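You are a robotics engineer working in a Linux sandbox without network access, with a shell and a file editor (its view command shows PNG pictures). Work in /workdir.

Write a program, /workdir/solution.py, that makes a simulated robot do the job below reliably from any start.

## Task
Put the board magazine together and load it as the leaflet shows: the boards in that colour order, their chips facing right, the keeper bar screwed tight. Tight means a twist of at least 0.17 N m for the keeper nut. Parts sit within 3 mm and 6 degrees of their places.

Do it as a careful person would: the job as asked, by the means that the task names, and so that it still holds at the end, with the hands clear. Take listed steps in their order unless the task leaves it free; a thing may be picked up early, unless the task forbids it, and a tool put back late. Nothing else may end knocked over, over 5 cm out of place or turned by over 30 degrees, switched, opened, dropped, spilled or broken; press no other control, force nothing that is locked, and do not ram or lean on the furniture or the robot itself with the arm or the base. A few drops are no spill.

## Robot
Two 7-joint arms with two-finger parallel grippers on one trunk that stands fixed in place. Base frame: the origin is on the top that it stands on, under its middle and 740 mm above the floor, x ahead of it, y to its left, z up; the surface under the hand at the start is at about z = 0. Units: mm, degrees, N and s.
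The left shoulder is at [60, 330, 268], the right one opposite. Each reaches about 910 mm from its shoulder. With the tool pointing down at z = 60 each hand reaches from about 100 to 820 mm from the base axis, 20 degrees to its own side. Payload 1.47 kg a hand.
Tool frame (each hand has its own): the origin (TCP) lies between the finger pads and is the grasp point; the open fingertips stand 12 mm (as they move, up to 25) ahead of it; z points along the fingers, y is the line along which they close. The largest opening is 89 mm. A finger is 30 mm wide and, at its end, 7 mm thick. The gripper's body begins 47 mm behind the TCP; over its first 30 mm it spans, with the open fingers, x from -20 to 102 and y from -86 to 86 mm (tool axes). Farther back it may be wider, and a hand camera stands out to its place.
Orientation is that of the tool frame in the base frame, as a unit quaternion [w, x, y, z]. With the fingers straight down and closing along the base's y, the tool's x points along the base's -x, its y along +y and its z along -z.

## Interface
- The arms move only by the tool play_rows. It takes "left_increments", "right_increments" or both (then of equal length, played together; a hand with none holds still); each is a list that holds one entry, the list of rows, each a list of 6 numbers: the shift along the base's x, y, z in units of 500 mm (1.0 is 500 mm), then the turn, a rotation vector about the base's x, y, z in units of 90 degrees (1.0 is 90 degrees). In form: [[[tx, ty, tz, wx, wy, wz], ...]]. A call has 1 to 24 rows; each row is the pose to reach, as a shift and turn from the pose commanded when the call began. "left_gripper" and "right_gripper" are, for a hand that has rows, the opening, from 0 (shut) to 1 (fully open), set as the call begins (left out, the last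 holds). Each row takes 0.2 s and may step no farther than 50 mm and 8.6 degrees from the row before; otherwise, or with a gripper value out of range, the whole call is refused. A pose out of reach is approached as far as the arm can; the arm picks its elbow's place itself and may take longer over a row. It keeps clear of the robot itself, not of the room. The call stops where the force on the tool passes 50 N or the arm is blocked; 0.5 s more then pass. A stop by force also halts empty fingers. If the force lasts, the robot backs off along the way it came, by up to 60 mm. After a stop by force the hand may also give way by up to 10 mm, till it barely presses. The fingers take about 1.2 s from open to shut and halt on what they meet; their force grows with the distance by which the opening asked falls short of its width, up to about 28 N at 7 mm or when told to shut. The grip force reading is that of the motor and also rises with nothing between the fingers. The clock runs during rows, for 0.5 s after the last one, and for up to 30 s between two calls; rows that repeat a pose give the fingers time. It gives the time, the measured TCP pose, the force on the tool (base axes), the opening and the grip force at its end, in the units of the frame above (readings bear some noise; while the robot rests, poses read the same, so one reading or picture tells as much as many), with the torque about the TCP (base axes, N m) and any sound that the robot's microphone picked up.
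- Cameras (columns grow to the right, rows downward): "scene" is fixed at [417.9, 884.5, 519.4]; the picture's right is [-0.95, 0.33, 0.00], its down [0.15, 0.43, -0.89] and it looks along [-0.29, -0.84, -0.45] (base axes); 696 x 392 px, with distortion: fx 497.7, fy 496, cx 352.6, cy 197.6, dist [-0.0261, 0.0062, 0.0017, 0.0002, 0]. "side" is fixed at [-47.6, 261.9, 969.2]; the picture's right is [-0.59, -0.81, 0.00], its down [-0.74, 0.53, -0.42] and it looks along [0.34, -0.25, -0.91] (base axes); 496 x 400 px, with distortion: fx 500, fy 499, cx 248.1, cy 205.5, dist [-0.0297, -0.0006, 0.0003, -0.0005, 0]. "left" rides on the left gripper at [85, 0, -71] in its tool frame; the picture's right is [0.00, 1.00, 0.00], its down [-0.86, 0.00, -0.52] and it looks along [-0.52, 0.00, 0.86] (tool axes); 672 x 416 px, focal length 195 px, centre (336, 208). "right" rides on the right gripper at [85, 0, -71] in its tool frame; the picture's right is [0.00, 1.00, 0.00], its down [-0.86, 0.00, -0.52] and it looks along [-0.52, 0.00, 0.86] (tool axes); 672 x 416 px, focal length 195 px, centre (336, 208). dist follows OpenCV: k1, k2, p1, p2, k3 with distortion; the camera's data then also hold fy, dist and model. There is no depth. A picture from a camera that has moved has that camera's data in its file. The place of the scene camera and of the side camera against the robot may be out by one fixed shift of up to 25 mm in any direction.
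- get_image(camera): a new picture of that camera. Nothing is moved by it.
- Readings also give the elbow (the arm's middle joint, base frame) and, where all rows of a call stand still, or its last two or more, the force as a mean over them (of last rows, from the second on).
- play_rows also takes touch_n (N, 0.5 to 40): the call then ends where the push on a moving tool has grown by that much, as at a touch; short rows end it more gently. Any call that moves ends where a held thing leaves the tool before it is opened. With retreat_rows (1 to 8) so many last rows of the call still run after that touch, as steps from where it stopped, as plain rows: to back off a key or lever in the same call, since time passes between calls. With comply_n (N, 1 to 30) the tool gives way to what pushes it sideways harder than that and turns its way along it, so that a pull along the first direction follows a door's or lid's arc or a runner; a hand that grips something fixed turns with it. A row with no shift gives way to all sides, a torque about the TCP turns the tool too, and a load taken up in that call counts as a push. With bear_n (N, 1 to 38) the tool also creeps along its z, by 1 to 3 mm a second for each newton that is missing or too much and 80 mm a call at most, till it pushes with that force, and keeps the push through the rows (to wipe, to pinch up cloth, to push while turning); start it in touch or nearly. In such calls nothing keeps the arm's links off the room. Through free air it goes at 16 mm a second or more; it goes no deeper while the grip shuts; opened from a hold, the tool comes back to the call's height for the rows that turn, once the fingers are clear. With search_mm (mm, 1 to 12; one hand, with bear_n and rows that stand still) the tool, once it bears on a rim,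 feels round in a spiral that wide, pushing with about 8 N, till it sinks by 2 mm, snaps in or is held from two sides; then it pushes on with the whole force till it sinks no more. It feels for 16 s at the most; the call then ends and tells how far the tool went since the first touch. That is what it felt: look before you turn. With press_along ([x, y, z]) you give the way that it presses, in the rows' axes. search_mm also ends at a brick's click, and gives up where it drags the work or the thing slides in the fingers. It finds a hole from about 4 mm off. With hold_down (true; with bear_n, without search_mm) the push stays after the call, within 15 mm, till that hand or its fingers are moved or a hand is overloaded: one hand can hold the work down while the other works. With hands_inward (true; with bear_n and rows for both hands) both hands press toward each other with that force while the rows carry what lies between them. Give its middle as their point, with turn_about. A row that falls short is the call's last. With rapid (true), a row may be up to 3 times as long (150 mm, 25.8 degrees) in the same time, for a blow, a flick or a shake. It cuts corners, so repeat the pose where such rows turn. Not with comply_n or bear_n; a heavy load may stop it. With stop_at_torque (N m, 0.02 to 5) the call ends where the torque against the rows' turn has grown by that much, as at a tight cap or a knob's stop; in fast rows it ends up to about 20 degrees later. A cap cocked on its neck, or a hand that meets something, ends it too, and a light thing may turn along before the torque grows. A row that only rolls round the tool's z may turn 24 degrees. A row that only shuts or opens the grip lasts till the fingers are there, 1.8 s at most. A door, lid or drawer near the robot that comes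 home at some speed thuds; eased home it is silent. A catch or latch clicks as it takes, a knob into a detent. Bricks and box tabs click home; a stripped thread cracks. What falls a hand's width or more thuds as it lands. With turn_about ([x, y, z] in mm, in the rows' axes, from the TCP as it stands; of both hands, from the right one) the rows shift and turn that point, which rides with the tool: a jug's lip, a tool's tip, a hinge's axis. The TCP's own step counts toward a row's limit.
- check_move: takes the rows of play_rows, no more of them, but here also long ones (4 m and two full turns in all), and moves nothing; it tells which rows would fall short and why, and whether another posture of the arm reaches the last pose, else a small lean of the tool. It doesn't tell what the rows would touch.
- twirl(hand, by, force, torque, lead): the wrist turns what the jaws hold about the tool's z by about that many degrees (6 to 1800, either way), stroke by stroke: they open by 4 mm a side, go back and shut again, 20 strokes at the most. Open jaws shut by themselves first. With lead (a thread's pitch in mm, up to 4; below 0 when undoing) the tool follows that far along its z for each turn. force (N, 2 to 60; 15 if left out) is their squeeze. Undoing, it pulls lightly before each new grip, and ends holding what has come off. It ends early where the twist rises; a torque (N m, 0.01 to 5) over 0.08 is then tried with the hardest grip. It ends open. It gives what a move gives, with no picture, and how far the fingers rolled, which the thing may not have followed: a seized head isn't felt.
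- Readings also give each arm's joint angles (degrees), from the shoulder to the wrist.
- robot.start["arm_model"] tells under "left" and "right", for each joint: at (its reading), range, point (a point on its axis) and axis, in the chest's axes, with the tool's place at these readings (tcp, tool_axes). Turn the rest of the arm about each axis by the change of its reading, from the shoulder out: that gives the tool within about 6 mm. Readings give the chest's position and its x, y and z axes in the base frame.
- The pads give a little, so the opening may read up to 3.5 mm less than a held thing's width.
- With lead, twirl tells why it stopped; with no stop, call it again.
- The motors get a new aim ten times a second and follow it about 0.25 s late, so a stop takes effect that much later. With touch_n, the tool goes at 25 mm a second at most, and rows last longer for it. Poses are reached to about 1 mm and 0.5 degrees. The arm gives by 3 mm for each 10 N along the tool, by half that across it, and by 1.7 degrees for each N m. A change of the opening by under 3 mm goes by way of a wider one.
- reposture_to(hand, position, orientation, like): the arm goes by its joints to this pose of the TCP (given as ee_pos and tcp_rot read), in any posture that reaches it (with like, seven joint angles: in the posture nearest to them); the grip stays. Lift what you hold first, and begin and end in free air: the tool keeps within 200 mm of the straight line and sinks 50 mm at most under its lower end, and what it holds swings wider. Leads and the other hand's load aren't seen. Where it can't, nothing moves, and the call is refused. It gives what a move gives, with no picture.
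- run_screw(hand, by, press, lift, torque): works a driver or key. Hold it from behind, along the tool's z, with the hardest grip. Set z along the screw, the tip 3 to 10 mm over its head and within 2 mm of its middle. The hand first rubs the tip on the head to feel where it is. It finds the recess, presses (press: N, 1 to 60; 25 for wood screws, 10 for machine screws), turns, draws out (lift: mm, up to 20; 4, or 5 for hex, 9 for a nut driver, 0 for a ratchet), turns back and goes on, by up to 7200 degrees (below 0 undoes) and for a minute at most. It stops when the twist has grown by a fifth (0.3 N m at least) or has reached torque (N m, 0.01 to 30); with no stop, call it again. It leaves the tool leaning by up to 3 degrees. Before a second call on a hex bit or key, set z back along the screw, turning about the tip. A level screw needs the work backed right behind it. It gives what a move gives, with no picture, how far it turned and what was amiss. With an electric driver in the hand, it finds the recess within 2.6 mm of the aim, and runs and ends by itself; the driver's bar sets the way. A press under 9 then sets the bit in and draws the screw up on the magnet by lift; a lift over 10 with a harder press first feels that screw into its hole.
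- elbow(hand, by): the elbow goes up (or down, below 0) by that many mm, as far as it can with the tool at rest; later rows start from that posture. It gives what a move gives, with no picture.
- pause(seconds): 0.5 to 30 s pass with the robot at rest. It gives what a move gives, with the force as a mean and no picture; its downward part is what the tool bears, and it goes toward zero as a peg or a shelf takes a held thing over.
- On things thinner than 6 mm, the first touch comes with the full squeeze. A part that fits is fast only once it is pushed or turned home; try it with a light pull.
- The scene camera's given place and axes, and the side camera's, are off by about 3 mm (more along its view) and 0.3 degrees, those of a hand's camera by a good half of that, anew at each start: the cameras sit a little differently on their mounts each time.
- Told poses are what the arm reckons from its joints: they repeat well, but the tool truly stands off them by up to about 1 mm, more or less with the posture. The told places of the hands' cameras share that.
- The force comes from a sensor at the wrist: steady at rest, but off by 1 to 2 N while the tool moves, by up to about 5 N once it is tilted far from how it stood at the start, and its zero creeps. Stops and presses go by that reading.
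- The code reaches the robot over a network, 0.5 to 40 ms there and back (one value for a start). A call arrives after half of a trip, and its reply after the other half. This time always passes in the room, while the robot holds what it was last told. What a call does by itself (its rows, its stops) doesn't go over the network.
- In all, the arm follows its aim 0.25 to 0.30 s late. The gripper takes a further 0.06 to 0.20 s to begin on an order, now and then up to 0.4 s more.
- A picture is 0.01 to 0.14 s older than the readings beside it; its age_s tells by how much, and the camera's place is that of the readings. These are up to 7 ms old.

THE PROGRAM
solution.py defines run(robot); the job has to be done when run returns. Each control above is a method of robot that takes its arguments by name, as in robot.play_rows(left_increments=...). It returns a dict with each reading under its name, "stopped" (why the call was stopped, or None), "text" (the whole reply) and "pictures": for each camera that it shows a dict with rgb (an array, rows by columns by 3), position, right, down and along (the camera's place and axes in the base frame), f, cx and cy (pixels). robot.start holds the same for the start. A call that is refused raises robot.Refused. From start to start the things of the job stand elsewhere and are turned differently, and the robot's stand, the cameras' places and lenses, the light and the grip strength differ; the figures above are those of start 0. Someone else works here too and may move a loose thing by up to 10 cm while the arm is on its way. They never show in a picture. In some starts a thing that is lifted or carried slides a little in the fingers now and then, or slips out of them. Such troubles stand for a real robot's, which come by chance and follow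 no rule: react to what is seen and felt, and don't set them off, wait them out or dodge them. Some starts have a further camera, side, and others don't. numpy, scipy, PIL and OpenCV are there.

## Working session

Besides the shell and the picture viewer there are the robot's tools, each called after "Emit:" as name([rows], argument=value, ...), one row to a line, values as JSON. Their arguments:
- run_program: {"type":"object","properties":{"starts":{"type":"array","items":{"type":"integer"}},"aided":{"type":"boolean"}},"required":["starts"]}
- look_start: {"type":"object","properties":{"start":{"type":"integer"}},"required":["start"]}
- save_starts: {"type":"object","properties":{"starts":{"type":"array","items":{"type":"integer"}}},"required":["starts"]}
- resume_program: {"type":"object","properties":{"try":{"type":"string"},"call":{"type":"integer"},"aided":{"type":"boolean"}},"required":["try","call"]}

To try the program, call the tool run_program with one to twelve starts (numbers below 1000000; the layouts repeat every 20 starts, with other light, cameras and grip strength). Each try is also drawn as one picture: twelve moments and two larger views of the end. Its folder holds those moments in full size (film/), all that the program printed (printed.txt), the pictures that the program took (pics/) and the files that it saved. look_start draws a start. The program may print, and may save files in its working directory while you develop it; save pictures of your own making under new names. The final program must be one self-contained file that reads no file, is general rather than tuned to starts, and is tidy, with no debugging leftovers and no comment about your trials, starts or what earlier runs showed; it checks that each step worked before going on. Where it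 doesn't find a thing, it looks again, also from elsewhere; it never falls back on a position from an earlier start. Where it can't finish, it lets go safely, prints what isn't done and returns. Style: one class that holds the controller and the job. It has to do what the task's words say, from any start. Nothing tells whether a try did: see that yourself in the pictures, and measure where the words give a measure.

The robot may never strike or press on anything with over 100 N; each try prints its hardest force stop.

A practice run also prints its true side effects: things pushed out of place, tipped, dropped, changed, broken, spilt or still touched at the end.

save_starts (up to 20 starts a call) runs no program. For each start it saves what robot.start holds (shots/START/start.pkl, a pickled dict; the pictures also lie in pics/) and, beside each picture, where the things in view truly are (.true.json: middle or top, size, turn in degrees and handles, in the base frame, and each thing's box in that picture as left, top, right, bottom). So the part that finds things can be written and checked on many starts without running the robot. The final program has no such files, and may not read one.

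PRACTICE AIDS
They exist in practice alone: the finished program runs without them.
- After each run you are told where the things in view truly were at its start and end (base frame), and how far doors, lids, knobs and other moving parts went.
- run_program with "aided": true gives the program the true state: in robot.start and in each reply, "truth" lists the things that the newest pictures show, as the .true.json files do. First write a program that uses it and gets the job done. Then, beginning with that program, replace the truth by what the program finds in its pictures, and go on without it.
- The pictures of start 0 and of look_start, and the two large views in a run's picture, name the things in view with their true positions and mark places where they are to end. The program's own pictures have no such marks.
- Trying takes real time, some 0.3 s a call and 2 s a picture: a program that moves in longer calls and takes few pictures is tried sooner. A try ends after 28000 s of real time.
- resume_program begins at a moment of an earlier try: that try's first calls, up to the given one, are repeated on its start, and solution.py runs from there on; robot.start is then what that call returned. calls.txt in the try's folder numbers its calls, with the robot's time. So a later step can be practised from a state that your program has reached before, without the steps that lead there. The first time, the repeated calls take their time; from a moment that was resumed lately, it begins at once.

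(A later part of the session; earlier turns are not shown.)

Emit:
run_program(starts=[180,183,185,187,189,191,193,194,195,198])

```text
start 180: the program ran to its end; ended at 1303 s after 568 calls; force stops 0; side effects: none; picture: runs/030_start180/film.png
truly, at the start (base frame, mm): grooved wall middle [394.0, 120.0, 44.0], turned -90.0 degrees; grooved wall middle [366.0, 120.0, 44.0], turned 90.0 degrees; green finished board middle [360.0, 396.0, 52.0], turned 0.0 degrees; green finished board middle [280.0, -84.0, 52.0], turned 0.0 degrees; blue finished board middle [360.0, -164.0, 52.0], turned 0.0 degrees; red finished board middle [280.0, 316.0, 52.0], turned 0.0 degrees; green finished board middle [280.0, -164.0, 52.0], turned 0.0 degrees; blue finished board middle [280.0, 396.0, 52.0], turned 0.0 degrees; blue finished board middle [360.0, 316.0, 52.0], turned 0.0 degrees; red finished board middle [360.0, -84.0, 52.0], turned 0.0 degrees; end plate middle [198.0, 345.0, 30.0], turned -90.0 degrees; end plate middle [198.0, -105.0, 30.0], turned -90.0 degrees; keeper bar middle [322.0, 120.0, 20.0], turned -90.0 degrees; keeper nut middle [55.0, 450.0, 7.0], turned 145.0 degrees; keeper nut middle [100.0, -4.0, 7.0], turned 68.0 degrees; board magazine leaflet middle [528.0, 108.0, 133.0], turned -90.0 degrees
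truly, at the end (base frame, mm): grooved wall middle [271.0, 120.0, 50.0], turned -90.0 degrees; grooved wall middle [197.0, 120.0, 50.0], turned 90.0 degrees; green finished board middle [234.0, 107.0, 72.0], turned 0.0 degrees; green finished board middle [234.0, 195.0, 72.0], turned 0.0 degrees; blue finished board middle [234.0, 151.0, 72.0], turned 0.0 degrees; red finished board middle [233.0, 41.0, 72.0], turned 0.0 degrees; green finished board middle [234.0, 173.0, 72.0], turned 0.0 degrees; blue finished board middle [234.0, 85.0, 72.0], turned 0.0 degrees; blue finished board middle [234.0, 63.0, 72.0], turned 0.0 degrees; red finished board middle [234.0, 129.0, 72.0], turned 0.0 degrees; end plate middle [234.0, 215.0, 64.0], turned -180.0 degrees; end plate middle [234.0, 26.0, 64.0], turned 0.0 degrees; keeper bar middle [234.0, 120.0, 121.0], turned -90.0 degrees; keeper nut middle [234.0, 244.0, 132.0], turned -6.0 degrees; keeper nut middle [234.0, -4.0, 132.0], turned 43.0 degrees
the leaflet shows green, green, blue, red, green, blue, blue, red
the wall slipped out; trying again
the magazine is built, loaded and screwed tight

start 183: the program ran to its end; ended at 1232 s after 545 calls; force stops 0; side effects: none; picture: runs/030_start183/film.png
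truly, at the start (base frame, mm): grooved wall middle [394.0, 20.0, 44.0], turned -90.0 degrees; grooved wall middle [366.0, 20.0, 44.0], turned 90.0 degrees; green finished board middle [360.0, 296.0, 52.0], turned 0.0 degrees; green finished board middle [280.0, -184.0, 52.0], turned 0.0 degrees; blue finished board middle [360.0, -264.0, 52.0], turned 0.0 degrees; red finished board middle [280.0, 216.0, 52.0], turned 0.0 degrees; green finished board middle [280.0, -264.0, 52.0], turned 0.0 degrees; blue finished board middle [280.0, 296.0, 52.0], turned 0.0 degrees; blue finished board middle [360.0, 216.0, 52.0], turned 0.0 degrees; red finished board middle [360.0, -184.0, 52.0], turned 0.0 degrees; end plate middle [198.0, 245.0, 30.0], turned -90.0 degrees; end plate middle [198.0, -205.0, 30.0], turned -90.0 degrees; keeper bar middle [322.0, 20.0, 20.0], turned -90.0 degrees; keeper nut middle [346.0, 349.0, 15.0], turned -52.0 degrees; keeper nut middle [459.0, -249.0, 7.0], turned -135.0 degrees; board magazine leaflet middle [564.0, 51.0, 133.0], turned -89.0 degrees
truly, at the end (base frame, mm): grooved wall middle [271.0, 20.0, 50.0], turned -90.0 degrees; grooved wall middle [197.0, 20.0, 50.0], turned 90.0 degrees; green finished board middle [234.0, 7.0, 72.0], turned 0.0 degrees; green finished board middle [234.0, 95.0, 72.0], turned 0.0 degrees; blue finished board middle [234.0, 51.0, 72.0], turned 0.0 degrees; red finished board middle [234.0, -59.0, 72.0], turned 0.0 degrees; green finished board middle [234.0, 73.0, 72.0], turned 0.0 degrees; blue finished board middle [234.0, -15.0, 72.0], turned 0.0 degrees; blue finished board middle [234.0, -37.0, 72.0], turned 0.0 degrees; red finished board middle [234.0, 29.0, 72.0], turned 0.0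 degrees; end plate middle [234.0, 115.0, 64.0], turned 180.0 degrees; end plate middle [234.0, -75.0, 64.0], turned 0.0 degrees; keeper bar middle [234.0, 20.0, 121.0], turned -90.0 degrees; keeper nut middle [234.0, 144.0, 132.0], turned -144.0 degrees; keeper nut middle [234.0, -104.0, 132.0], turned -132.0 degrees
the leaflet shows green, green, blue, red, green, blue, blue, red
the magazine is built, loaded and screwed tight

start 185: the program ran to its end; ended at 1235 s after 543 calls; force stops 0; side effects: none; picture: runs/030_start185/film.png
truly, at the start (base frame, mm): grooved wall middle [444.0, 70.0, 44.0], turned -90.0 degrees; grooved wall middle [416.0, 70.0, 44.0], turned 90.0 degrees; green finished board middle [410.0, 346.0, 52.0], turned 0.0 degrees; green finished board middle [330.0, -134.0, 52.0], turned 0.0 degrees; blue finished board middle [410.0, -214.0, 52.0], turned 0.0 degrees; red finished board middle [330.0, 266.0, 52.0], turned 0.0 degrees; green finished board middle [330.0, -214.0, 52.0], turned 0.0 degrees; blue finished board middle [330.0, 346.0, 52.0], turned 0.0 degrees; blue finished board middle [410.0, 266.0, 52.0], turned 0.0 degrees; red finished board middle [410.0, -134.0, 52.0], turned 0.0 degrees; end plate middle [248.0, 295.0, 30.0], turned -90.0 degrees; end plate middle [248.0, -155.0, 30.0], turned -90.0 degrees; keeper bar middle [372.0, 70.0, 20.0], turned -90.0 degrees; keeper nut middle [135.0, 59.0, 7.0], turned -1.0 degrees; keeper nut middle [38.0, -127.0, 7.0], turned -157.0 degrees; beige kit board middle [340.0, 70.0, 10.0], turned -90.0 degrees
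truly, at the end (base frame, mm): grooved wall middle [321.0, 70.0, 50.0], turned -90.0 degrees; grooved wall middle [247.0, 70.0, 50.0], turned 90.0 degrees; green finished board middle [283.0, 57.0, 72.0], turned 0.0 degrees; green finished board middle [284.0, 145.0, 72.0], turned 0.0 degrees; blue finished board middle [284.0, 101.0, 72.0], turned 0.0 degrees; red finished board middle [283.0, -9.0, 72.0], turned 0.0 degrees; green finished board middle [284.0, 123.0, 72.0], turned 0.0 degrees; blue finished board middle [284.0, 35.0, 72.0], turned 0.0 degrees; blue finished board middle [284.0, 13.0, 72.0], turned 0.0 degrees; red finished board middle [284.0, 79.0, 72.0], turned 0.0 degrees; end plate middle [284.0, 165.0, 64.0], turned -180.0 degrees; end plate middle [284.0, -24.0, 64.0], turned 0.0 degrees; keeper bar middle [283.0, 70.0, 121.0], turned -90.0 degrees; keeper nut middle [284.0, 194.0, 132.0], turned -27.0 degrees; keeper nut middle [284.0, -54.0, 132.0], turned -153.0 degrees
the leaflet shows green, green, blue, red, green, blue, blue, red
the magazine is built, loaded and screwed tight

start 187: the program ran to its end; ended at 1296 s after 601 calls; force stops 0; side effects: none; picture: runs/030_start187/film.png
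truly, at the start (base frame, mm): grooved wall middle [394.0, 170.0, 44.0], turned -90.0 degrees; grooved wall middle [366.0, 170.0, 44.0], turned 90.0 degrees; green finished board middle [360.0, 446.0, 52.0], turned 0.0 degrees; green finished board middle [280.0, -34.0, 52.0], turned 0.0 degrees; blue finished board middle [360.0, -114.0, 52.0], turned 0.0 degrees; red finished board middle [280.0, 366.0, 52.0], turned 0.0 degrees; green finished board middle [280.0, -114.0, 52.0], turned 0.0 degrees; blue finished board middle [280.0, 446.0, 52.0], turned 0.0 degrees; blue finished board middle [360.0, 366.0, 52.0], turned 0.0 degrees; red finished board middle [360.0, -34.0, 52.0], turned 0.0 degrees; end plate middle [198.0, 395.0, 30.0], turned -90.0 degrees; end plate middle [198.0, -55.0, 30.0], turned -90.0 degrees; keeper bar middle [322.0, 170.0, 20.0], turned -90.0 degrees; keeper nut middle [235.0, 512.0, 15.0], turned -152.0 degrees; keeper nut middle [79.0, -234.0, 7.0], turned -135.0 degrees; board magazine leaflet middle [551.0, 133.0, 133.0], turned -93.0 degrees
truly, at the end (base frame, mm): grooved wall middle [271.0, 170.0, 50.0], turned -90.0 degrees; grooved wall middle [197.0, 170.0, 50.0], turned 90.0 degrees; green finished board middle [234.0, 157.0, 72.0], turned 0.0 degrees; green finished board middle [234.0, 245.0, 72.0], turned 0.0 degrees; blue finished board middle [234.0, 201.0, 72.0], turned 0.0 degrees; red finished board middle [234.0, 91.0, 72.0], turned 0.0 degrees; green finished board middle [234.0, 223.0, 72.0], turned 0.0 degrees; blue finished board middle [234.0, 135.0, 72.0], turned 0.0 degrees; blue finished board middle [234.0, 113.0, 72.0], turned 0.0 degrees; red finished board middle [234.0, 179.0, 72.0], turned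 0.0 degrees; end plate middle [234.0, 265.0, 64.0], turned -180.0 degrees; end plate middle [234.0, 75.0, 64.0], turned 0.0 degrees; keeper bar middle [234.0, 171.0, 121.0], turned -90.0 degrees; keeper nut middle [234.0, 294.0, 132.0], turned 122.0 degrees; keeper nut middle [234.0, 46.0, 132.0], turned -104.0 degrees
the leaflet shows green, green, blue, red, green, blue, blue, red
the left hand has no free way; trying again
the magazine is built, loaded and screwed tight

start 189: the program ran to its end; ended at 997 s after 539 calls; force stops 0; side effects: none; picture: runs/030_start189/film.png
truly, at the start (base frame, mm): grooved wall middle [394.0, 120.0, 44.0], turned -90.0 degrees; grooved wall middle [366.0, 120.0, 44.0], turned 90.0 degrees; green finished board middle [360.0, 396.0, 52.0], turned 0.0 degrees; green finished board middle [280.0, -84.0, 52.0], turned 0.0 degrees; blue finished board middle [360.0, -164.0, 52.0], turned 0.0 degrees; red finished board middle [280.0, 316.0, 52.0], turned 0.0 degrees; green finished board middle [280.0, -164.0, 52.0], turned 0.0 degrees; blue finished board middle [280.0, 396.0, 52.0], turned 0.0 degrees; blue finished board middle [360.0, 316.0, 52.0], turned 0.0 degrees; red finished board middle [360.0, -84.0, 52.0], turned 0.0 degrees; end plate middle [198.0, 345.0, 30.0], turned -90.0 degrees; end plate middle [198.0, -105.0, 30.0], turned -90.0 degrees; keeper bar middle [322.0, 120.0, 20.0], turned -90.0 degrees; keeper nut middle [121.0, 199.0, 7.0], turned -35.0 degrees; keeper nut middle [176.0, -234.0, 15.0], turned -153.0 degrees; board magazine leaflet middle [543.0, 64.0, 133.0], turned -94.0 degrees
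truly, at the end (base frame, mm): grooved wall middle [271.0, 120.0, 50.0], turned -90.0 degrees; grooved wall middle [197.0, 120.0, 50.0], turned 90.0 degrees; green finished board middle [234.0, 107.0, 72.0], turned 0.0 degrees; green finished board middle [234.0, 195.0, 72.0], turned 0.0 degrees; blue finished board middle [234.0, 151.0, 72.0], turned 0.0 degrees; red finished board middle [234.0, 41.0, 72.0], turned 0.0 degrees; green finished board middle [234.0, 173.0, 72.0], turned 0.0 degrees; blue finished board middle [234.0, 85.0, 72.0], turned 0.0 degrees; blue finished board middle [234.0, 63.0, 72.0], turned 0.0 degrees; red finished board middle [234.0, 129.0, 72.0], turned 0.0 degrees; end plate middle [234.0, 215.0, 64.0], turned -180.0 degrees; end plate middle [234.0, 25.0, 64.0], turned 0.0 degrees; keeper bar middle [234.0, 120.0, 121.0], turned -90.0 degrees; keeper nut middle [234.0, 244.0, 132.0], turned -83.0 degrees; keeper nut middle [176.0, -234.0, 15.0], turned -153.0 degrees; magazine base middle [234.0, 120.0, 72.0], turned -90.0 degrees
 was refused: it found no way there; nothing moved; trying again
a move was refused: it found no way there; nothing moved; trying again
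a move was refused: it found no way there; nothing moved; trying again
a move was refused: it found no way there; nothing moved; trying again
a move was refused: it found no way there; nothing moved; trying again
a move was refused: it found no way there; nothing moved; trying again
a move was refused: it found no way there; nothing moved; trying again
a move was refused: it found no way there; nothing moved; trying again
a move was refused: it found no way there; nothing moved; trying again
a move was refused: it found no way there; nothing moved; trying again
a move was refused: it found no way there; nothing moved; trying again
a move was refused: it found no way there; nothing moved; trying again
a move was refused: it found no way there; nothing moved; trying again
a move was refused: it found no way there; nothing moved; trying again
a move was refused: it found no way there; nothing moved; trying again
a move was refused: it found no way there; nothing moved; trying again
a move was refused: it found no way there; nothing moved; trying again
a move was refused: it found no way there; nothing moved; trying again
a move was refused: it found no way there; nothing moved; trying again
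a move was refused: it found no way there; nothing moved; trying again
a move was refused: it found no way there; nothing moved; trying again
a move was refused: it found no way there; nothing moved; trying again
a move was refused: it found no way there; nothing moved; trying again
a move was refused: it found no way there; nothing moved; trying again
a move was refused: it found no way there; nothing moved; trying again
a move was refused: it found no way there; nothing moved; trying again
a move was refused: it found no way there; nothing moved; trying again
a move was refused: it found no way there; nothing moved; trying again
a move was refused: it found no way there; nothing moved; trying again
a move was refused: it found no way there; nothing moved; trying again
a move was refused: it found no way there; nothing moved; trying again
stopped, as the keeper nut could not be put in. Not done: the keeper nuts
a move was refused: it found no way there; nothing moved; trying again
a move was refused: it found no way there; nothing moved; trying again
the left hand is not parked, as a move was refused: it found no way there; nothing moved

start 191: the program ran to its end; ended at 1202 s after 541 calls; force stops 0; side effects: none; picture: runs/030_start191/film.png
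truly, at the start (base frame, mm): grooved wall middle [444.0, 120.0, 44.0], turned -90.0 degrees; grooved wall middle [416.0, 120.0, 44.0], turned 90.0 degrees; green finished board middle [410.0, 396.0, 52.0], turned 0.0 degrees; green finished board middle [330.0, -84.0, 52.0], turned 0.0 degrees; blue finished board middle [410.0, -164.0, 52.0], turned 0.0 degrees; red finished board middle [330.0, 316.0, 52.0], turned 0.0 degrees; green finished board middle [330.0, -164.0, 52.0], turned 0.0 degrees; blue finished board middle [330.0, 396.0, 52.0], turned 0.0 degrees; blue finished board middle [410.0, 316.0, 52.0], turned 0.0 degrees; red finished board middle [410.0, -84.0, 52.0], turned 0.0 degrees; end plate middle [248.0, 345.0, 30.0], turned -90.0 degrees; end plate middle [248.0, -105.0, 30.0], turned -90.0 degrees; keeper bar middle [372.0, 120.0, 20.0], turned -90.0 degrees; keeper nut middle [554.0, 373.0, 7.0], turned 87.0 degrees; keeper nut middle [176.0, -14.0, 7.0], turned -128.0 degrees; board magazine leaflet middle [615.0, 77.0, 133.0], turned -90.0 degrees
truly, at the end (base frame, mm): grooved wall middle [321.0, 120.0, 50.0], turned -90.0 degrees; grooved wall middle [247.0, 120.0, 50.0], turned 90.0 degrees; green finished board middle [284.0, 107.0, 72.0], turned 0.0 degrees; green finished board middle [284.0, 195.0, 72.0], turned 0.0 degrees; blue finished board middle [284.0, 151.0, 72.0], turned 0.0 degrees; red finished board middle [284.0, 41.0, 72.0], turned 0.0 degrees; green finished board middle [284.0, 173.0, 72.0], turned 0.0 degrees; blue finished board middle [284.0, 85.0, 72.0], turned 0.0 degrees; blue finished board middle [284.0, 63.0, 72.0], turned 0.0 degrees; red finished board middle [284.0, 129.0, 72.0], turned 0.0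 degrees; end plate middle [284.0, 215.0, 64.0], turned 180.0 degrees; end plate middle [284.0, 25.0, 64.0], turned 0.0 degrees; keeper bar middle [283.0, 120.0, 121.0], turned -90.0 degrees; keeper nut middle [284.0, 244.0, 132.0], turned 22.0 degrees; keeper nut middle [284.0, -4.0, 132.0], turned 175.0 degrees
the leaflet shows green, green, blue, red, green, blue, blue, red
the magazine is built, loaded and screwed tight

start 193: the program ran to its end; ended at 1338 s after 609 calls; force stops 0; side effects: none; picture: runs/030_start193/film.png
truly, at the start (base frame, mm): grooved wall middle [394.0, 120.0, 44.0], turned -90.0 degrees; grooved wall middle [366.0, 120.0, 44.0], turned 90.0 degrees; green finished board middle [360.0, 396.0, 52.0], turned 0.0 degrees; green finished board middle [280.0, -84.0, 52.0], turned 0.0 degrees; blue finished board middle [360.0, -164.0, 52.0], turned 0.0 degrees; red finished board middle [280.0, 316.0, 52.0], turned 0.0 degrees; green finished board middle [280.0, -164.0, 52.0], turned 0.0 degrees; blue finished board middle [280.0, 396.0, 52.0], turned 0.0 degrees; blue finished board middle [360.0, 316.0, 52.0], turned 0.0 degrees; red finished board middle [360.0, -84.0, 52.0], turned 0.0 degrees; end plate middle [198.0, 345.0, 30.0], turned -90.0 degrees; end plate middle [198.0, -105.0, 30.0], turned -90.0 degrees; keeper bar middle [322.0, 120.0, 20.0], turned -90.0 degrees; keeper nut middle [150.0, 461.0, 7.0], turned 84.0 degrees; keeper nut middle [214.0, -296.0, 7.0], turned -152.0 degrees; board magazine leaflet middle [555.0, 61.0, 133.0], turned -87.0 degrees
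truly, at the end (base frame, mm): grooved wall middle [271.0, 120.0, 50.0], turned -90.0 degrees; grooved wall middle [197.0, 120.0, 50.0], turned 90.0 degrees; green finished board middle [234.0, 107.0, 72.0], turned 0.0 degrees; green finished board middle [234.0, 195.0, 72.0], turned 0.0 degrees; blue finished board middle [234.0, 151.0, 72.0], turned 0.0 degrees; red finished board middle [234.0, 41.0, 72.0], turned 0.0 degrees; green finished board middle [234.0, 173.0, 72.0], turned 0.0 degrees; blue finished board middle [234.0, 85.0, 72.0], turned 0.0 degrees; blue finished board middle [234.0, 63.0, 72.0], turned 0.0 degrees; red finished board middle [234.0, 129.0, 72.0], turned 0.0 degrees; end plate middle [234.0, 215.0, 64.0], turned 180.0 degrees; end plate middle [234.0, 25.0, 64.0], turned 0.0 degrees; keeper bar middle [234.0, 120.0, 121.0], turned -90.0 degrees; keeper nut middle [234.0, 244.0, 132.0], turned -8.0 degrees; keeper nut middle [234.0, -4.0, 132.0], turned -148.0 degrees
the leaflet shows green, green, blue, red, green, blue, blue, red
the end plate slipped out; trying again
the left hand has no free way; trying again
the magazine is built, loaded and screwed tight

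start 194: the program ran to its end; ended at 1223 s after 547 calls; force stops 0; side effects: none; picture: runs/030_start194/film.png
truly, at the start (base frame, mm): grooved wall middle [394.0, 120.0, 44.0], turned -90.0 degrees; grooved wall middle [366.0, 120.0, 44.0], turned 90.0 degrees; green finished board middle [360.0, 396.0, 52.0], turned 0.0 degrees; green finished board middle [280.0, -84.0, 52.0], turned 0.0 degrees; blue finished board middle [360.0, -164.0, 52.0], turned 0.0 degrees; red finished board middle [280.0, 316.0, 52.0], turned 0.0 degrees; green finished board middle [280.0, -164.0, 52.0], turned 0.0 degrees; blue finished board middle [280.0, 396.0, 52.0], turned 0.0 degrees; blue finished board middle [360.0, 316.0, 52.0], turned 0.0 degrees; red finished board middle [360.0, -84.0, 52.0], turned 0.0 degrees; end plate middle [198.0, 345.0, 30.0], turned -90.0 degrees; end plate middle [198.0, -105.0, 30.0], turned -90.0 degrees; keeper bar middle [322.0, 120.0, 20.0], turned -90.0 degrees; keeper nut middle [243.0, 463.0, 15.0], turned 36.0 degrees; keeper nut middle [155.0, -243.0, 8.0], turned 120.0 degrees; board magazine leaflet middle [540.0, 69.0, 133.0], turned -89.0 degrees
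truly, at the end (base frame, mm): grooved wall middle [271.0, 120.0, 50.0], turned -90.0 degrees; grooved wall middle [197.0, 120.0, 50.0], turned 90.0 degrees; green finished board middle [234.0, 107.0, 72.0], turned 0.0 degrees; green finished board middle [234.0, 195.0, 72.0], turned 0.0 degrees; blue finished board middle [234.0, 151.0, 72.0], turned 0.0 degrees; red finished board middle [234.0, 41.0, 72.0], turned 0.0 degrees; green finished board middle [234.0, 173.0, 72.0], turned 0.0 degrees; blue finished board middle [234.0, 85.0, 72.0], turned 0.0 degrees; blue finished board middle [234.0, 63.0, 72.0], turned 0.0 degrees; red finished board middle [234.0, 129.0, 72.0], turned 0.0 degrees; end plate middle [234.0, 215.0, 64.0], turned -180.0 degrees; end plate middle [234.0, 25.0, 64.0], turned 0.0 degrees; keeper bar middle [234.0, 120.0, 121.0], turned -90.0 degrees; keeper nut middle [234.0, 244.0, 132.0], turned -52.0 degrees; keeper nut middle [234.0, -4.0, 132.0], turned 63.0 degrees
the leaflet shows green, green, blue, red, green, blue, blue, red
the magazine is built, loaded and screwed tight

start 195: the program ran to its end; ended at 1261 s after 566 calls; force stops 0; side effects: none; picture: runs/030_start195/film.png
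truly, at the start (base frame, mm): grooved wall middle [394.0, 120.0, 44.0], turned -90.0 degrees; grooved wall middle [366.0, 120.0, 44.0], turned 90.0 degrees; green finished board middle [360.0, 396.0, 52.0], turned 0.0 degrees; green finished board middle [280.0, -84.0, 52.0], turned 0.0 degrees; blue finished board middle [360.0, -164.0, 52.0], turned 0.0 degrees; red finished board middle [280.0, 316.0, 52.0], turned 0.0 degrees; green finished board middle [280.0, -164.0, 52.0], turned 0.0 degrees; blue finished board middle [280.0, 396.0, 52.0], turned 0.0 degrees; blue finished board middle [360.0, 316.0, 52.0], turned 0.0 degrees; red finished board middle [360.0, -84.0, 52.0], turned 0.0 degrees; end plate middle [198.0, 345.0, 30.0], turned -90.0 degrees; end plate middle [198.0, -105.0, 30.0], turned -90.0 degrees; keeper bar middle [322.0, 120.0, 20.0], turned -90.0 degrees; keeper nut middle [408.0, 281.0, 15.0], turned 100.0 degrees; keeper nut middle [320.0, -248.0, 10.0], turned 132.0 degrees; board magazine leaflet middle [546.0, 130.0, 133.0], turned -87.0 degrees
truly, at the end (base frame, mm): grooved wall middle [271.0, 120.0, 50.0], turned -90.0 degrees; grooved wall middle [197.0, 120.0, 50.0], turned 90.0 degrees; green finished board middle [234.0, 107.0, 72.0], turned 0.0 degrees; green finished board middle [234.0, 195.0, 72.0], turned 0.0 degrees; blue finished board middle [234.0, 151.0, 72.0], turned 0.0 degrees; red finished board middle [233.0, 41.0, 72.0], turned 0.0 degrees; green finished board middle [234.0, 173.0, 72.0], turned 0.0 degrees; blue finished board middle [234.0, 85.0, 72.0], turned 0.0 degrees; blue finished board middle [233.0, 63.0, 72.0], turned 0.0 degrees; red finished board middle [234.0, 129.0, 72.0], turned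 0.0 degrees; end plate middle [234.0, 215.0, 64.0], turned 180.0 degrees; end plate middle [234.0, 25.0, 64.0], turned 0.0 degrees; keeper bar middle [234.0, 120.0, 121.0], turned -90.0 degrees; keeper nut middle [234.0, 244.0, 132.0], turned 65.0 degrees; keeper nut middle [234.0, -4.0, 132.0], turned 151.0 degrees
the leaflet shows green, green, blue, red, green, blue, blue, red
the fingers did not get hold of the keeper nut; trying again
the magazine is built, loaded and screwed tight

start 198: the program ran to its end; ended at 1270 s after 571 calls; force stops 0; side effects: none; picture: runs/030_start198/film.png
truly, at the start (base frame, mm): grooved wall middle [394.0, 120.0, 44.0], turned -90.0 degrees; grooved wall middle [366.0, 120.0, 44.0], turned 90.0 degrees; green finished board middle [360.0, 396.0, 52.0], turned 0.0 degrees; green finished board middle [280.0, -84.0, 52.0], turned 0.0 degrees; blue finished board middle [360.0, -164.0, 52.0], turned 0.0 degrees; red finished board middle [280.0, 316.0, 52.0], turned 0.0 degrees; green finished board middle [280.0, -164.0, 52.0], turned 0.0 degrees; blue finished board middle [280.0, 396.0, 52.0], turned 0.0 degrees; blue finished board middle [360.0, 316.0, 52.0], turned 0.0 degrees; red finished board middle [360.0, -84.0, 52.0], turned 0.0 degrees; end plate middle [198.0, 345.0, 30.0], turned -90.0 degrees; end plate middle [198.0, -105.0, 30.0], turned -90.0 degrees; keeper bar middle [322.0, 120.0, 20.0], turned -90.0 degrees; keeper nut middle [97.0, 195.0, 7.0], turned -152.0 degrees; keeper nut middle [265.0, -207.0, 15.0], turned 37.0 degrees; board magazine leaflet middle [556.0, 155.0, 133.0], turned -87.0 degrees
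truly, at the end (base frame, mm): grooved wall middle [271.0, 120.0, 50.0], turned -90.0 degrees; grooved wall middle [197.0, 120.0, 50.0], turned 90.0 degrees; green finished board middle [234.0, 107.0, 72.0], turned 0.0 degrees; green finished board middle [234.0, 195.0, 72.0], turned 0.0 degrees; blue finished board middle [234.0, 151.0, 72.0], turned 0.0 degrees; red finished board middle [235.0, 41.0, 72.0], turned 0.0 degrees; green finished board middle [234.0, 173.0, 72.0], turned 0.0 degrees; blue finished board middle [234.0, 85.0, 72.0], turned 0.0 degrees; blue finished board middle [234.0, 63.0, 72.0], turned 0.0 degrees; red finished board middle [234.0, 129.0, 72.0], turned 0.0 degrees; end plate middle [234.0, 215.0, 64.0], turned -180.0 degrees; end plate middle [234.0, 25.0, 64.0], turned 0.0 degrees; keeper bar middle [234.0, 120.0, 121.0], turned -90.0 degrees; keeper nut middle [234.0, 244.0, 132.0], turned 151.0 degrees; keeper nut middle [234.0, -4.0, 132.0], turned 43.0 degrees
the leaflet shows green, green, blue, red, green, blue, blue, red
the magazine is built, loaded and screwed tight
```

```bash
cd /workdir; for d in runs/030_*; do echo $d $(grep -cE "veto" $d/log.txt) $(grep -c noroute $d/log.txt) $(grep -c oddcheck $d/log.txt) $(grep -c '!!' $d/log.txt); done; grep -n -m3 "no way there" runs/030_start189/log.txt | cut -c1-200; n=$(grep -n -m1 "no way there" runs/030_start189/log.txt | cut -d: -f1); sed -n "$((n-25)),$((n+8))p" runs/030_start189/log.txt | cut -c1-260
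```

```text
runs/030_start180 0 2 0 1
runs/030_start183 0 0 0 0
runs/030_start185 1 2 0 0
runs/030_start187 38 3 0 1
runs/030_start189 4 0 0 36
runs/030_start191 0 0 0 0
runs/030_start193 2 2 0 2
runs/030_start194 1 0 0 0
runs/030_start195 0 0 0 1
runs/030_start198 0 0 0 0
534:  994.0   100 !! call a move was refused: it found no way there; nothing moved
536:  994.0   100 !! call a move was refused: it found no way there; nothing moved
539:  994.0   100 !! call a move was refused: it found no way there; nothing moved
  955.6    98     l play_  [148.5 216.1 255.7] F [0.6, 0.0, -0.3] op 69.9 [8, -11, -21, 124, 14, 91, 21]  
  957.4    98     l play_  [ 83.5 223.4 199.7] F [0.7, -0.2, 0.1] op 69.9 [4, -6, -26, 132, 19, 95, 24]  
  958.8    98     l repos  [ 83.6 223.5 200.1] F [0.6, -0.1, 0.0] op 69.9 [-22, -5, -1, 132, 20, 96, 22]  
  958.8    99   look 110 l True [155.2 311.1 184.9] kit [233.35 119.82   0.48  -0.05  -0.     0.14]
  958.8    99   look 111 r True [ 86.2 106.6 284.2] kit [233.13 120.58  -0.08  -0.38  -0.14  -0.17]
  958.8    99   fit inspect 2 0.7 moved [-0.9 -0.7 -0.8  0.1  1.1  0. ] at [ -0.9 122.8 134.2   0.1   1.1   0. ]
  958.8    99 tighten gave None [ -0.9 122.8 134.2   0.1   1.1   0. ]
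  958.8    99 TIGHTEN nut14
  958.8    99 INSTALL nut14  goal [   0.  -123.5  141.     0.     0.     0. ]
  958.8    99 LOCATE nut14
  958.8    99 park right
  968.5    99     r repos  [  95.7 -302.5  803.3] F [0.5, -0.7, 1.1] op 38.0 [29, -35, 0, 78, 0, 72, -1]  
  973.7    99     l play_  [  35.1 -286.8   87.4] F [0.2, -0.5, -0.2] op 88.8 [41, 29, 29, 105, -14, 55, 110]  
  975.6    99     l play_  [ -58.  -353.7   77.1] F [0.3, -0.5, -0.4] op 88.8 [54, 34, 29, 101, -20, 50, 121]  
  977.0    99     l repos  [ -57.9 -354.2   77.5] F [0.8, -0.3, -0.4] op 88.8 [78, 30, 0, 101, 0, 48, 108]  
  977.0    99   look 112 l True [  19.4 -309.   153.9] kit [231.39 119.79  -1.3    0.13   0.12   0.2 ]
  977.0   100   veto left [ -56.5 -353.9   80.3] -> [ -57.7 -328.8   72. ] 27 left hand would fall short: row 7, 8, 9, 10, 11 (row 7: the arm would meet the robot's body; short by 1.0 mm and 8.0 degrees; another posture of the arm reaches the last pose)
  982.4   100     l play_  [ -80.4 -316.5  113.4] F [0.3, -0.4, -0.1] op 88.8 [54, 13, 24, 130, 2, 19, 5]  
  984.7   100     l play_  [ -58.  -328.3   71.2] F [0.5, -0.1, 0.1] op 88.8 [54, 21, 22, 132, -5, 5, -12]  
  986.0   100     l repos  [ -58.3 -328.6   71.1] F [0.5, -0.2, -0.1] op 88.8 [72, 20, 8, 130, 24, 6, -35]  
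  986.0   100   look 113 l True [ -59.2 -380.5  173.8] kit [233.1  121.39  -0.06   0.04  -0.04   0.11]
  986.0   100   veto left [ -59.3 -330.4   69.5] -> [ -57.7 -354.    77.6] 24 left hand would fall short: row 4, 5, 6, 7, 8, 9, 10, 11, 12 (row 4: the arm would meet the other arm; short by 2.0 mm and 5.0 degrees; another posture of the arm reaches the last po
  986.0   100   veto left [ -59.3 -330.4   69.5] -> [ -57.7 -354.    77.6] 28 left hand would fall short: row 12, 14 (row 12: the arm would meet the other arm; short by 10.0 mm and 7.0 degrees; another posture of the arm reaches the last pose)
  991.9   100     l play_  [ -62.1 -334.   108.4] F [0.1, -0.1, -0.4] op 88.8 [61, 25, 18, 106, -6, 51, -132]  
  994.0   100     l play_  [ -58.1 -353.4   77. ] F [0.9, -0.5, 0.2] op 88.8 [62, 32, 19, 102, -14, 49, -153]  
  994.0   100 !! call a move was refused: it found no way there; nothing moved
  994.0   100 LOCATE nut14
  994.0   100 !! call a move was refused: it found no way there; nothing moved
  994.0   100 LOCATE nut14
  994.0   100 park left
  994.0   100 !! call a move was refused: it found no way there; nothing moved
  994.0   100 LOCATE nut14
  994.0   101 !! call a move was refused: it found no way there; nothing moved
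  994.0   101 LOCATE nut14
```

```bash
cd /workdir; sed -n 278,672p src/d_job.py
```

```text
    def look(self, hand):
        """A picture from the hand's camera. It also tells that arm, as it now stands, just where the kit is."""
        view = make_view(self.robot.get_image(camera=hand)['pictures'][hand])
        view.matched = self.register(hand, view, self.usual_kit(hand), (1.3, 1.3, 0.7, 0.11, 0.11, 0.13))
        self.sightings[hand] += [self.kit[hand]] * view.matched
        for item in filter(None, map(self.load, HANDS)):
            item.pose = self.tool(item.hand) @ item.hold
        return view

    def seek_kit(self, hand, view):
        """Matches a picture of the whole table to the kit, wherever that stands, and tells whether that worked.
        If the kit has moved, what does not stand on it stays where it is."""
        before, spread = self.usual_kit(hand), (5, 5, 2, 0.25, 0.25, 1.2)
        if self.register(hand, view, before, spread):
            return True
        view.pose = view.told @ self.mount[hand]
        if not self.register(hand, view, find_kit(view), spread, 0.65):
            return False
        self.sightings = {either: [self.kit[hand]] for either in HANDS}
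        self.kit[OTHER[hand]] = self.usual_kit(hand)
        change = inverse(self.usual_kit(hand)) @ before
        self.leaflet = placed(change, self.leaflet)
        for item in self.parts:
            if item.pose is not None and item.pose[2, 3] < 14:
                item.pose = change @ item.pose
        return True

    def overview(self, hand):
        """Three pictures of the table from high up, with the camera turned a different way in each."""
        views, side = [], SIDE[hand]
        for x, y, yaw in ((300, 150, 0), (330, 330, -90), (300, 270, -180)):
            pose = shift(x, side * y, 390) @ turn(z=side * yaw) @ DOWN
            self.travel(hand, inverse(self.kit[hand]) @ pose, FULL_OPENING)
            view = self.look(hand)
            views += [view] * self.seek_kit(hand, view)
        self.park(hand)
        return views

    def look_around(self, target, distance):
        """Up to three pictures of a spot with the TCP about that far off, and the camera on another side in each."""
        views, around = [], {hand: self.surroundings(hand, other=PARKED) for hand in HANDS}
        last = None
        for yaw in (180, 60, -60):
            choices = []
            for hand, (x, y), spin, back in product(HANDS, LEANS, (0, 30), (0, 50, 110, 190)):
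                pose = shift(*target) @ turn(25 * x, 25 * y) @ turn(z=yaw + spin) @ DOWN @ shift(z=-distance - back)
                eye = (pose @ CAMERA)[:3, 3]
                hidden = (1 - cast(eye, (target - eye)[None], around[hand].things)[0][0]) * length(target - eye) > 35
                choices.append((abs(x + y) + back / 40 + 4 * hidden + (hand != last) + self.variety(), hand, pose))
            best = SimpleNamespace(cost=np.inf)
            for cost, hand, pose in sorted(choices, key=lambda choice: choice[0]):
                joints = self.reach(hand, pose) if cost < best.cost else None
                if joints is not None and cost + 2 * strain(joints) < best.cost and self.room(
                        hand, joints, around[hand], 31, FULL_OPENING) > 30:
                    best = SimpleNamespace(cost=cost + 2 * strain(joints), hand=hand, pose=pose)
            if best.cost < np.inf:
                last = best.hand
                self.travel(last, best.pose, FULL_OPENING)
                views.append(self.look(last))
        return views

    def station(self, hand, target):
        """Puts the idle hand where its camera sees a pose from the side, as nearly face on as it can,
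        with the hand clear above its own camera and out of the working hand's way."""
        around = self.surroundings(hand)
        working = self.body(OTHER[hand])[4:]
        backed_off = placed(shift(*-HOVER * self.tool(OTHER[hand])[:3, 2] - 30 * Z), working)
        around.robot = joined(around.robot, swept(working), backed_off)
        bearings = sorted((turn(z=SIDE[hand] * angle)[:3, 0] for angle in (80, 65, 50, 35, 100, 115, 130, 145)),
                          key=lambda bearing: -abs(bearing @ target[:3, 1]) - 0.3 * bearing[0])
        for bearing, distance, rise in product(bearings, (240, 290), (50, 100)):
            eye = target[:3, 3] + distance * bearing
            eye[2] = max(eye[2], 125) + rise
            along = unit(target[:3, 3] - eye)
            right = unit(np.cross(Z, along))
            pose = frame(eye, right, np.cross(along, right), along) @ inverse(CAMERA)
            if self.free_at(hand, pose, around, 22):
                near = length(step_between(self.tool(hand), pose)) < 50
                if not near or self.room(hand, self.joints(hand), around, 16) < 15:
                    self.travel(hand, pose, 70, False)
                return
        self.park(hand)

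    def look_with_both(self):
        return [self.look(hand) for hand in HANDS]

    def identify(self, item, views):
        """Seeks the part all over the pictures, and in its places; tells whether it was found."""
        known, kind = self.things(item), item.kind
        for view in views:
            compare(view, known, kind)
        sought = bar_solids(90) if kind is BAR else item.solids
        bulk = solid(*kind.half, sought['paint'][0], kind is NUT)[0]
        guesses = [guess for pose in search_poses(views, bulk) for guess in flips_of(kind, pose)]
        places = [place for place in (item.store, item.goal) if place is not None]
        guesses += [shift(z=rise) @ place for place in places for rise in (0, 0.7 * kind.stroke)]
        found = []
        for pose, seen, support in ranked_fits(views, sought, known, guesses, (2.5, 2.5, 2.5, 4, 4, 4)):
            in_place = any(is_near(pose, place) for place in places)
            if seen > 0.4 and support > 60 and (in_place or can_rest(kind, pose, sought, known)):
                found.append((support * (1 + seen) * (1 + 0.3 * (in_place and kind.thin)), pose))
        if not found:
            return False
        score, pose = max(found, key=lambda fit: fit[0])
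        pivot = shift(*pose[:3, 3])
        if kind is BAR:
            pose = settled_bar(views, known, rests_of_bar(pose, known) + places)
            item.solids = bar_solids(lean_of(pose))
        if item.store is not None and is_near(pose, item.store):
            pose = item.store
        elif kind is NUT:
            rest, seen, support = ranked_fits(views, item.solids, known, rests_of_nut(pose[:3, 3], known),
                                              (2, 2, 0.3, 0.5, 0.5, 15), pivot)[0]
            pose = rest if support * (1 + seen) > 0.9 * score else pose
        elif kind.thin and not any(is_near(pose, place) for place in places):
            pose = best_by_edges(views, item.solids, known, flips_of(kind, pose), (1.5, 1.5, 1.5, 2, 2, 2), pivot)[0]
        item.pose = pose
        return True

    def locate(self, item):
        """Looks where the part was last seen, from afar if it was in the air then, and closely at what is found.
        Where it is not there, looks over the whole table."""
        wide_looks = 0
        for _ in range(8):
            if item.pose is None:
                wide_looks += 1
                if wide_looks > 2:
                    break
                self.identify(item, [view for hand in HANDS for view in self.overview(hand)])
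                continue
            close, spot = clearance(placed(item.pose, item.solids), self.things(item)) < 5, item.pose[:3, 3]
            views = self.look_around(*(spot, 50 + 0.8 * item.kind.half[0]) if close else (spot * (1, 1, 0), 230))
            item.pose = None
            if self.identify(item, views) and (
                    item.pose is item.store or close and length(item.pose[:3, 3] - spot) < 50):
                item.sure, item.store = True, item.store if item.pose is item.store else None
                return
        raise RuntimeError(f'the {item.kind.name} is nowhere to be seen')

    # ------------------------------------------------------------ choosing a grasp

    def tightness(self, hand, joints, around, opening):
        """A cost for a posture: how near the arm comes to the robot and, but for its fingers, to the things."""
        if joints is None:
            return np.inf
        body = self.body(hand, joints)
        robot = self.room(hand, joints, SimpleNamespace(things=joined(), robot=around.robot), 90, opening) / 3
        things = clearance(joined(body[3:6], body[-6:]), around.things, 30)
        return np.inf if robot < 4 or things < 1 else (30 - robot) ** 2 / 100 + (30 - things) ** 2 / 200

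    def choose_seat(self, item, hand, grasp, hold, wrist, goals=None):
        """Which way round to put the part in, and how far above its seat the fingers must stop; or None."""
        around, gripper, seats = self.surroundings(hand, item, other=PARKED), hand_solids(grasp.width + 6), []
        kind = item.kind
        for goal in goals or [item.goal @ turn(z=yaw) for yaw in kind.turns]:
            tool = goal @ inverse(hold)
            if lean_of(tool @ DOWN) > 70:
                continue
            gaps = [clearance(placed(shift(z=z) @ tool, gripper), around.things, 2) for z in range(kind.drop + 25)]
            drop = max((z + 1 for z, gap in enumerate(gaps) if gap < 0.7), default=0)
            joints = self.reach(hand, shift(z=kind.stroke + 25) @ tool, shift(z=drop) @ tool)
            tight = self.tightness(hand, joints, around, grasp.width + 6)
            if drop <= kind.drop and tight < np.inf:
                cost = drop / 6 + abs(joints[6] - wrist) / 150 + strain(joints) + tight + self.variety()
                seats.append(SimpleNamespace(goal=goal, drop=drop, cost=cost))
        return min(seats, key=lambda seat: seat.cost, default=None)

    def choose_opening(self, item, grasp, tool):
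        """How wide the fingers should be on their way to a grasp, with a cost for how tight that is; or None."""
        obstacles, openings = self.things(item), []
        if clearance(placed(tool, hand_solids(grasp.width)), obstacles, 1) < -0.6:
            return None
        for slack in {min(slack, item.kind.slack) for slack in (18, 10, 4.5)}:
            opening = min(grasp.width + slack, FULL_OPENING)
            gap = min(clearance(placed(tool @ shift(z=-back), hand_solids(opening)), obstacles, 4)
                      for back in (2.5, 15, 35, 60))
            if gap > -1.5:
                openings.append((8 / slack + (4 - gap) ** 2 / 2.5, opening))
        return min(openings, default=None)

    def choose_grasp(self, item, pose, hands, other=PARKED):
        """The best hand, grasp and opening for the part at a pose, or None. The other arm's joint angles are given.
        A grasp with which the part cannot be put in comes last, and never where the other hand holds the part."""
        around = {hand: self.surroundings(hand, item, other=other) for hand in hands}
        best, steepest = SimpleNamespace(cost=np.inf), 100 if item.hand else 70
        ways = [(grasp.cost + lean_of(pose @ grasp.pose @ DOWN) / 20 + 40 * (not grasp.placing) + self.variety(), grasp)
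                for grasp in item.kind.grasps if lean_of(pose @ grasp.pose @ DOWN) < steepest]
        for cost, grasp in sorted(ways, key=lambda way: way[0]):
            tool = pose @ grasp.pose
            choice = self.choose_opening(item, grasp, tool) if cost < best.cost else None
            for hand in hands if choice and cost + choice[0] < best.cost else ():
                stops = [tool @ shift(z=-HOVER), tool] + [shift(z=50) @ tool] * (not item.hand)
                postures = [self.reach(hand, *stops[:count + 1]) for count in range(len(stops))]
                tight = max(self.tightness(hand, joints, around[hand], choice[1]) for joints in postures)
                joints = postures[1]
                if tight == np.inf:
                    continue
                total = (cost + choice[0] + tight + strain(joints) + abs(joints[6] - self.joints(hand)[6]) / 400
                         + 2 * (SIDE[hand] * pose[1, 3] < -100))
                if total < best.cost and grasp.placing:
                    seat = self.choose_seat(item, hand, grasp, inverse(grasp.pose), joints[6])
                    total += seat.cost if seat else np.inf if item.hand else 40
                elif total < best.cost:
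                    total += np.inf if item.hand else crowding(item.kind, grasp)
                if total < best.cost:
                    best = SimpleNamespace(cost=total, hand=hand, grasp=grasp, opening=choice[1])
        return best if best.cost < np.inf else None

    # ------------------------------------------------------------ picking up

    def confirm(self, item, view):
        """Refines the part's pose by a picture from just above it, and which way a board faces."""
        known, guesses, pivot = self.things(item), [item.pose], foot_of(item)
        if pivot is None:
            pivot, spread = shift(*item.pose[:3, 3]), (2, 2, 1.5 if item.hand else 0.2, 0.4, 0.4, 1.5)
        else:
            spread = (1, 0.2, 0.3, 4, 0.3, 0.3)
            if item.kind is BOARD:
                guesses.append(item.pose @ turn(z=180))
        compare(view, known, item.kind)
        pose, seen, support = ranked_fits([view], item.solids, known, guesses, spread, pivot)[0]
        if seen < 0.35 or support <= 0 and not item.hand:
            item.sure = item.hand is not None
            raise InterruptedError(f'the {item.kind.name} is not where it was')
        turned = length(step_between(item.pose, pose)[3:]) > 90
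        item.pose = pose
        if item.hand:
            item.hold = inverse(self.tool(item.hand)) @ pose
        if turned:
            raise InterruptedError(f'the {item.kind.name} faces the other way')

    def take(self, item, plan):
        """Closes a hand on the part, be it on the table or in the other hand."""
        hand, grasp, giver = plan.hand, plan.grasp, item.hand
        self.travel(hand, steadied(item) @ grasp.pose @ shift(z=-HOVER), max(plan.opening, grasp.width + 14))
        self.confirm(item, self.look(hand))
        pose = steadied(item)
        tool, top = pose @ grasp.pose, (0, 0, item.kind.half[2])
        if foot_of(item) is not None and grasp.placing:
            astride = tool @ shift(z=moved(inverse(grasp.pose), top)[2] + 7 - fingertip(plan.opening))
            askew = shift(*(moved(item.pose, top) - moved(pose, top)))
            self.move(hand, askew @ astride @ shift(z=-15))
            self.move(hand, askew @ astride, pace=4, touch_n=6)
            self.move(hand, astride, astride, astride, opening=plan.opening)
        else:
            self.move(hand, tool @ shift(z=-35), tool @ shift(z=-18), opening=plan.opening, pace=10)
        self.move(hand, tool, pace=3, touch_n=6)
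        short = moved(inverse(self.tool(hand)), tool[:3, 3])[2]
        if short < 5:
            self.grip(hand, 0)
        if short >= 5 or not -4 < self.opening(hand) - grasp.width < 3:
            self.let_go(hand, plan.opening)
            item.sure = giver is not None
            raise self.setback(f'the fingers did not get hold of the {item.kind.name}')
        off = untwist(inverse(self.tool(hand)) @ tool) * (1, 0, 1, 0, 1, 0)
        item.hand, item.grasp, item.hold = hand, grasp, twist(off) @ inverse(grasp.pose)
        if giver:
            self.let_go(giver, self.opening(giver) + 16, 90)
        else:
            self.move(hand, shift(z=25) @ self.tool(hand), pace=10)

    def let_go(self, hand, opening, back=HOVER):
        item = self.load(hand)
        if item:
            item.hand = None
        self.grip(hand, opening)
        self.move(hand, self.tool(hand) @ shift(z=-back), pace=15)

    def touches(self, item, around):
        """The hands and poses in which shut fingers can stand on a lying part, with costs; the cheapest first."""
        known, shut, found = self.things(item), hand_solids(0), []
        leans = [(0, 0), *product((20, 40), range(0, 360, 45))]
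        for spot, yaw, (lean, toward) in product((0, 0.4, -0.4), range(0, 360, 45), leans):
            above = shift(*moved(item.pose, spot * item.kind.half[0] * X) + 60 * Z) @ turn(z=toward) @ turn(x=lean)
            tool = lowered(above @ turn(z=yaw) @ DOWN @ shift(z=-fingertip(0)), shut, placed(item.pose, item.solids))
            gap = clearance(placed(tool, shut), known, 8)
            if gap > 1:
                found.append((5 * abs(spot) + lean / 10 + (8 - gap) / 2 + self.variety(), tool))
        options = ((cost, hand, tool) for cost, tool in sorted(found, key=lambda touch: touch[0]) for hand in HANDS
                   if self.tightness(hand, self.reach(hand, shift(z=40) @ tool, tool), around[hand], 1) < 8)
        return list(islice(options, 40))

    def choose_drag(self, item):
        """A hand, the pose of its shut fingers on a lying part, and a way to drag it: to where it can be taken,
        or else as far as can be from where it has lain so far. None if it cannot be dragged."""
        around = {hand: self.surroundings(hand, item, other=PARKED) for hand in HANDS}
        known, touches, best = self.things(item), self.touches(item, around), SimpleNamespace(cost=np.inf)
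        everything = joined(known, *(around[hand].robot for hand in HANDS))
        item.haunts.append(item.pose[:3, 3])

        def can_drag(hand, tool, way):
            stops = [shift(*share * way) @ tool for share in (0.4, 0.8, 1.15)]
            return all(clearance(placed(stop, hand_solids(0)), known, 2) > 1 for stop in stops) and self.tightness(
                hand, self.reach(hand, shift(z=40) @ tool, stops[-1]), around[hand], 1) < 8

        for way, pose in sorted(slides(item, everything), key=lambda slide: length(slide[0]) / 30 + self.variety()):
            touch = next((touch for touch in touches if can_drag(*touch[1:], way)), None)
            if touch is None:
                continue
            plan, novelty = self.choose_grasp(item, pose, HANDS), length(item.haunts - pose[:3, 3], axis=1).min()
            cost = (plan.cost if plan else 500 - 3 * novelty) + touch[0] + length(way) / 30 + 2 * self.variety()
            if cost < best.cost:
                best = SimpleNamespace(cost=cost, hand=touch[1], tool=touch[2], way=way, pose=pose)
            if best.cost < 12 + 2 * self.variety():
                break
        return best if best.cost < np.inf else None

    def drag(self, item, plan):
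        """Drags the part briskly, so that it rides over the slots, and a little farther than it is to go."""
        hand, self.setbacks = plan.hand, self.setbacks + 1
        self.travel(hand, shift(z=40) @ plan.tool, 0)
        self.look(hand)
        self.move(hand, shift(z=-6) @ plan.tool, pace=3, touch_n=5)
        item.pose, item.sure = plan.pose, False
        self.bear(hand, 5, 4)
        self.bear(hand, 5, 4, 1.15 * plan.way)
        self.move(hand, shift(z=HOVER) @ self.tool(hand), pace=15)

    def pick_up(self, item, misses):
        """Takes the part. One that has strayed to where that cannot be done, or keeps failing, is dragged away."""
        plan = self.choose_grasp(item, steadied(item), HANDS)
        stuck = plan is None or misses % 4 == 3 and item.store is None and foot_of(item) is None
        way_out = self.choose_drag(item) if stuck else None
        if way_out:
            self.drag(item, way_out)
        elif plan:
            self.take(item, plan)
        elif self.caution or self.barred:
            self.caution, self.barred = 0.0, []
        else:
            raise RuntimeError(f'the {item.kind.name} lies where no hand can take it')

    def choose_meeting(self, item):
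        """A pose in which the hand holds the part between the arms such that the other can see and take it."""
        giver, taker, side = item.hand, OTHER[item.hand], SIDE[item.hand]
        around, spots = self.surroundings(giver, other=PARKED), []
        for yaw, lean, roll in product((0, 30, 60), (90, 60, 30), range(0, 360, 30)):
            held = turn(z=side * yaw) @ turn(x=-side * lean) @ DOWN @ turn(z=roll) @ item.hold
            awkward = 4 * (1 + held[:3, 2] @ unit(np.array((0.2, 0.4 * side, -0.9))))
            for x, y, z in product((300, 380), (60, -20, 140), (260, 330)) if awkward < 2.7 else ():
                pose = inverse(self.kit[giver]) @ frame((x, -side * y, z), *held[:3, :3].T)
                tool = pose @ inverse(item.hold)
                joints = self.reach(giver, tool, tool @ shift(z=-90))
                if joints is not None and self.room(giver, joints, around, 31) > 30:
                    hidden = 2 * abs(pose[2, 1]) * item.kind.thin
                    spots.append((strain(joints) + abs(joints[4]) / 60 + awkward + hidden + self.variety(), pose, tool))
        for _, pose, tool in sorted(spots, key=lambda spot: spot[0])[:40]:
            joints = self.reach(giver, tool)
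            if self.free_at(giver, tool, around, 30) and self.choose_grasp(item, pose, [taker], joints):
                return tool
        return None

    def hand_over(self, item):
        """Holds the part between the arms, looks which way round it is, and takes it with the other hand."""
        giver, taker = item.hand, OTHER[item.hand]
        meeting = self.choose_meeting(item)
        if meeting is None:
            return self.lay_down(item)
        self.travel(giver, meeting)
        self.station(taker, item.pose)
        views = self.look_with_both()
        item.pose = best_by_edges(views, item.solids, self.things(item), flips_of(item.kind, item.pose),
                                  (3, 1, 3, 2, 4, 2), self.tool(giver))[0]
        item.hold = inverse(self.tool(giver)) @ item.pose
        plan = self.choose_grasp(item, item.pose, [taker], self.joints(giver))
        if plan is None:
            raise self.setback(f'the {item.kind.name} has to be held another way')
        self.take(item, plan)

    # ------------------------------------------------------------ putting in

    def check_hold(self, item):
        """Sees with both cameras how the part sits in the fingers. The pads leave it free only to slide and turn
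        between them. A nut may have turned far, and it or a part that had gone astray may be the other way round."""
        views, tool, known = self.look_with_both(), self.tool(item.hand), self.things(item)
        tilt, pads = 0.12 if item.kind.thin else 1, tool @ shift(z=15)
        starts = [(1.5, 0), (6, 0), *((6, angle) for angle in (-60, -40, -20, 20, 40, 60, 180) if item.kind is NUT)]
        near, *others = (fit_pose(views, item.solids, known, stepped(item.pose, np.r_[0, 0, 0, angle * tool[:3, 1]]),
                                  (free, 0.7, free, tilt, free, tilt), pads) for free, angle in starts)
        far = max(others, key=lambda fit: fit[1])
        pose, seen = far if far[1] > near[1] + 0.08 else near
        if item.store is None and item.kind is not NUT:
            pose, seen = best_by_edges(views, item.solids, known, flips_of(item.kind, pose),
                                       (1.5, 0.7, 1.5, tilt, 1.5, tilt), pads)
        if seen < 0.35:
            raise self.setback(f'the {item.kind.name} cannot be made out in the fingers')
        turned = length(step_between(item.pose, pose)[3:])
        item.pose, item.hold = pose, inverse(tool) @ pose
        if turned > 12:
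            raise InterruptedError(f'the {item.kind.name} has turned in the fingers')
        return views

    def drift_of_walls(self, views):
        """How the places between the walls have moved, if these have slid along their slots by much."""
        fits = [(fit_pose(views, wall.solids, self.things(wall), wall.pose, (2, 0.3, 0.3, 0.3, 0.1, 0.1)), wall.pose)
```

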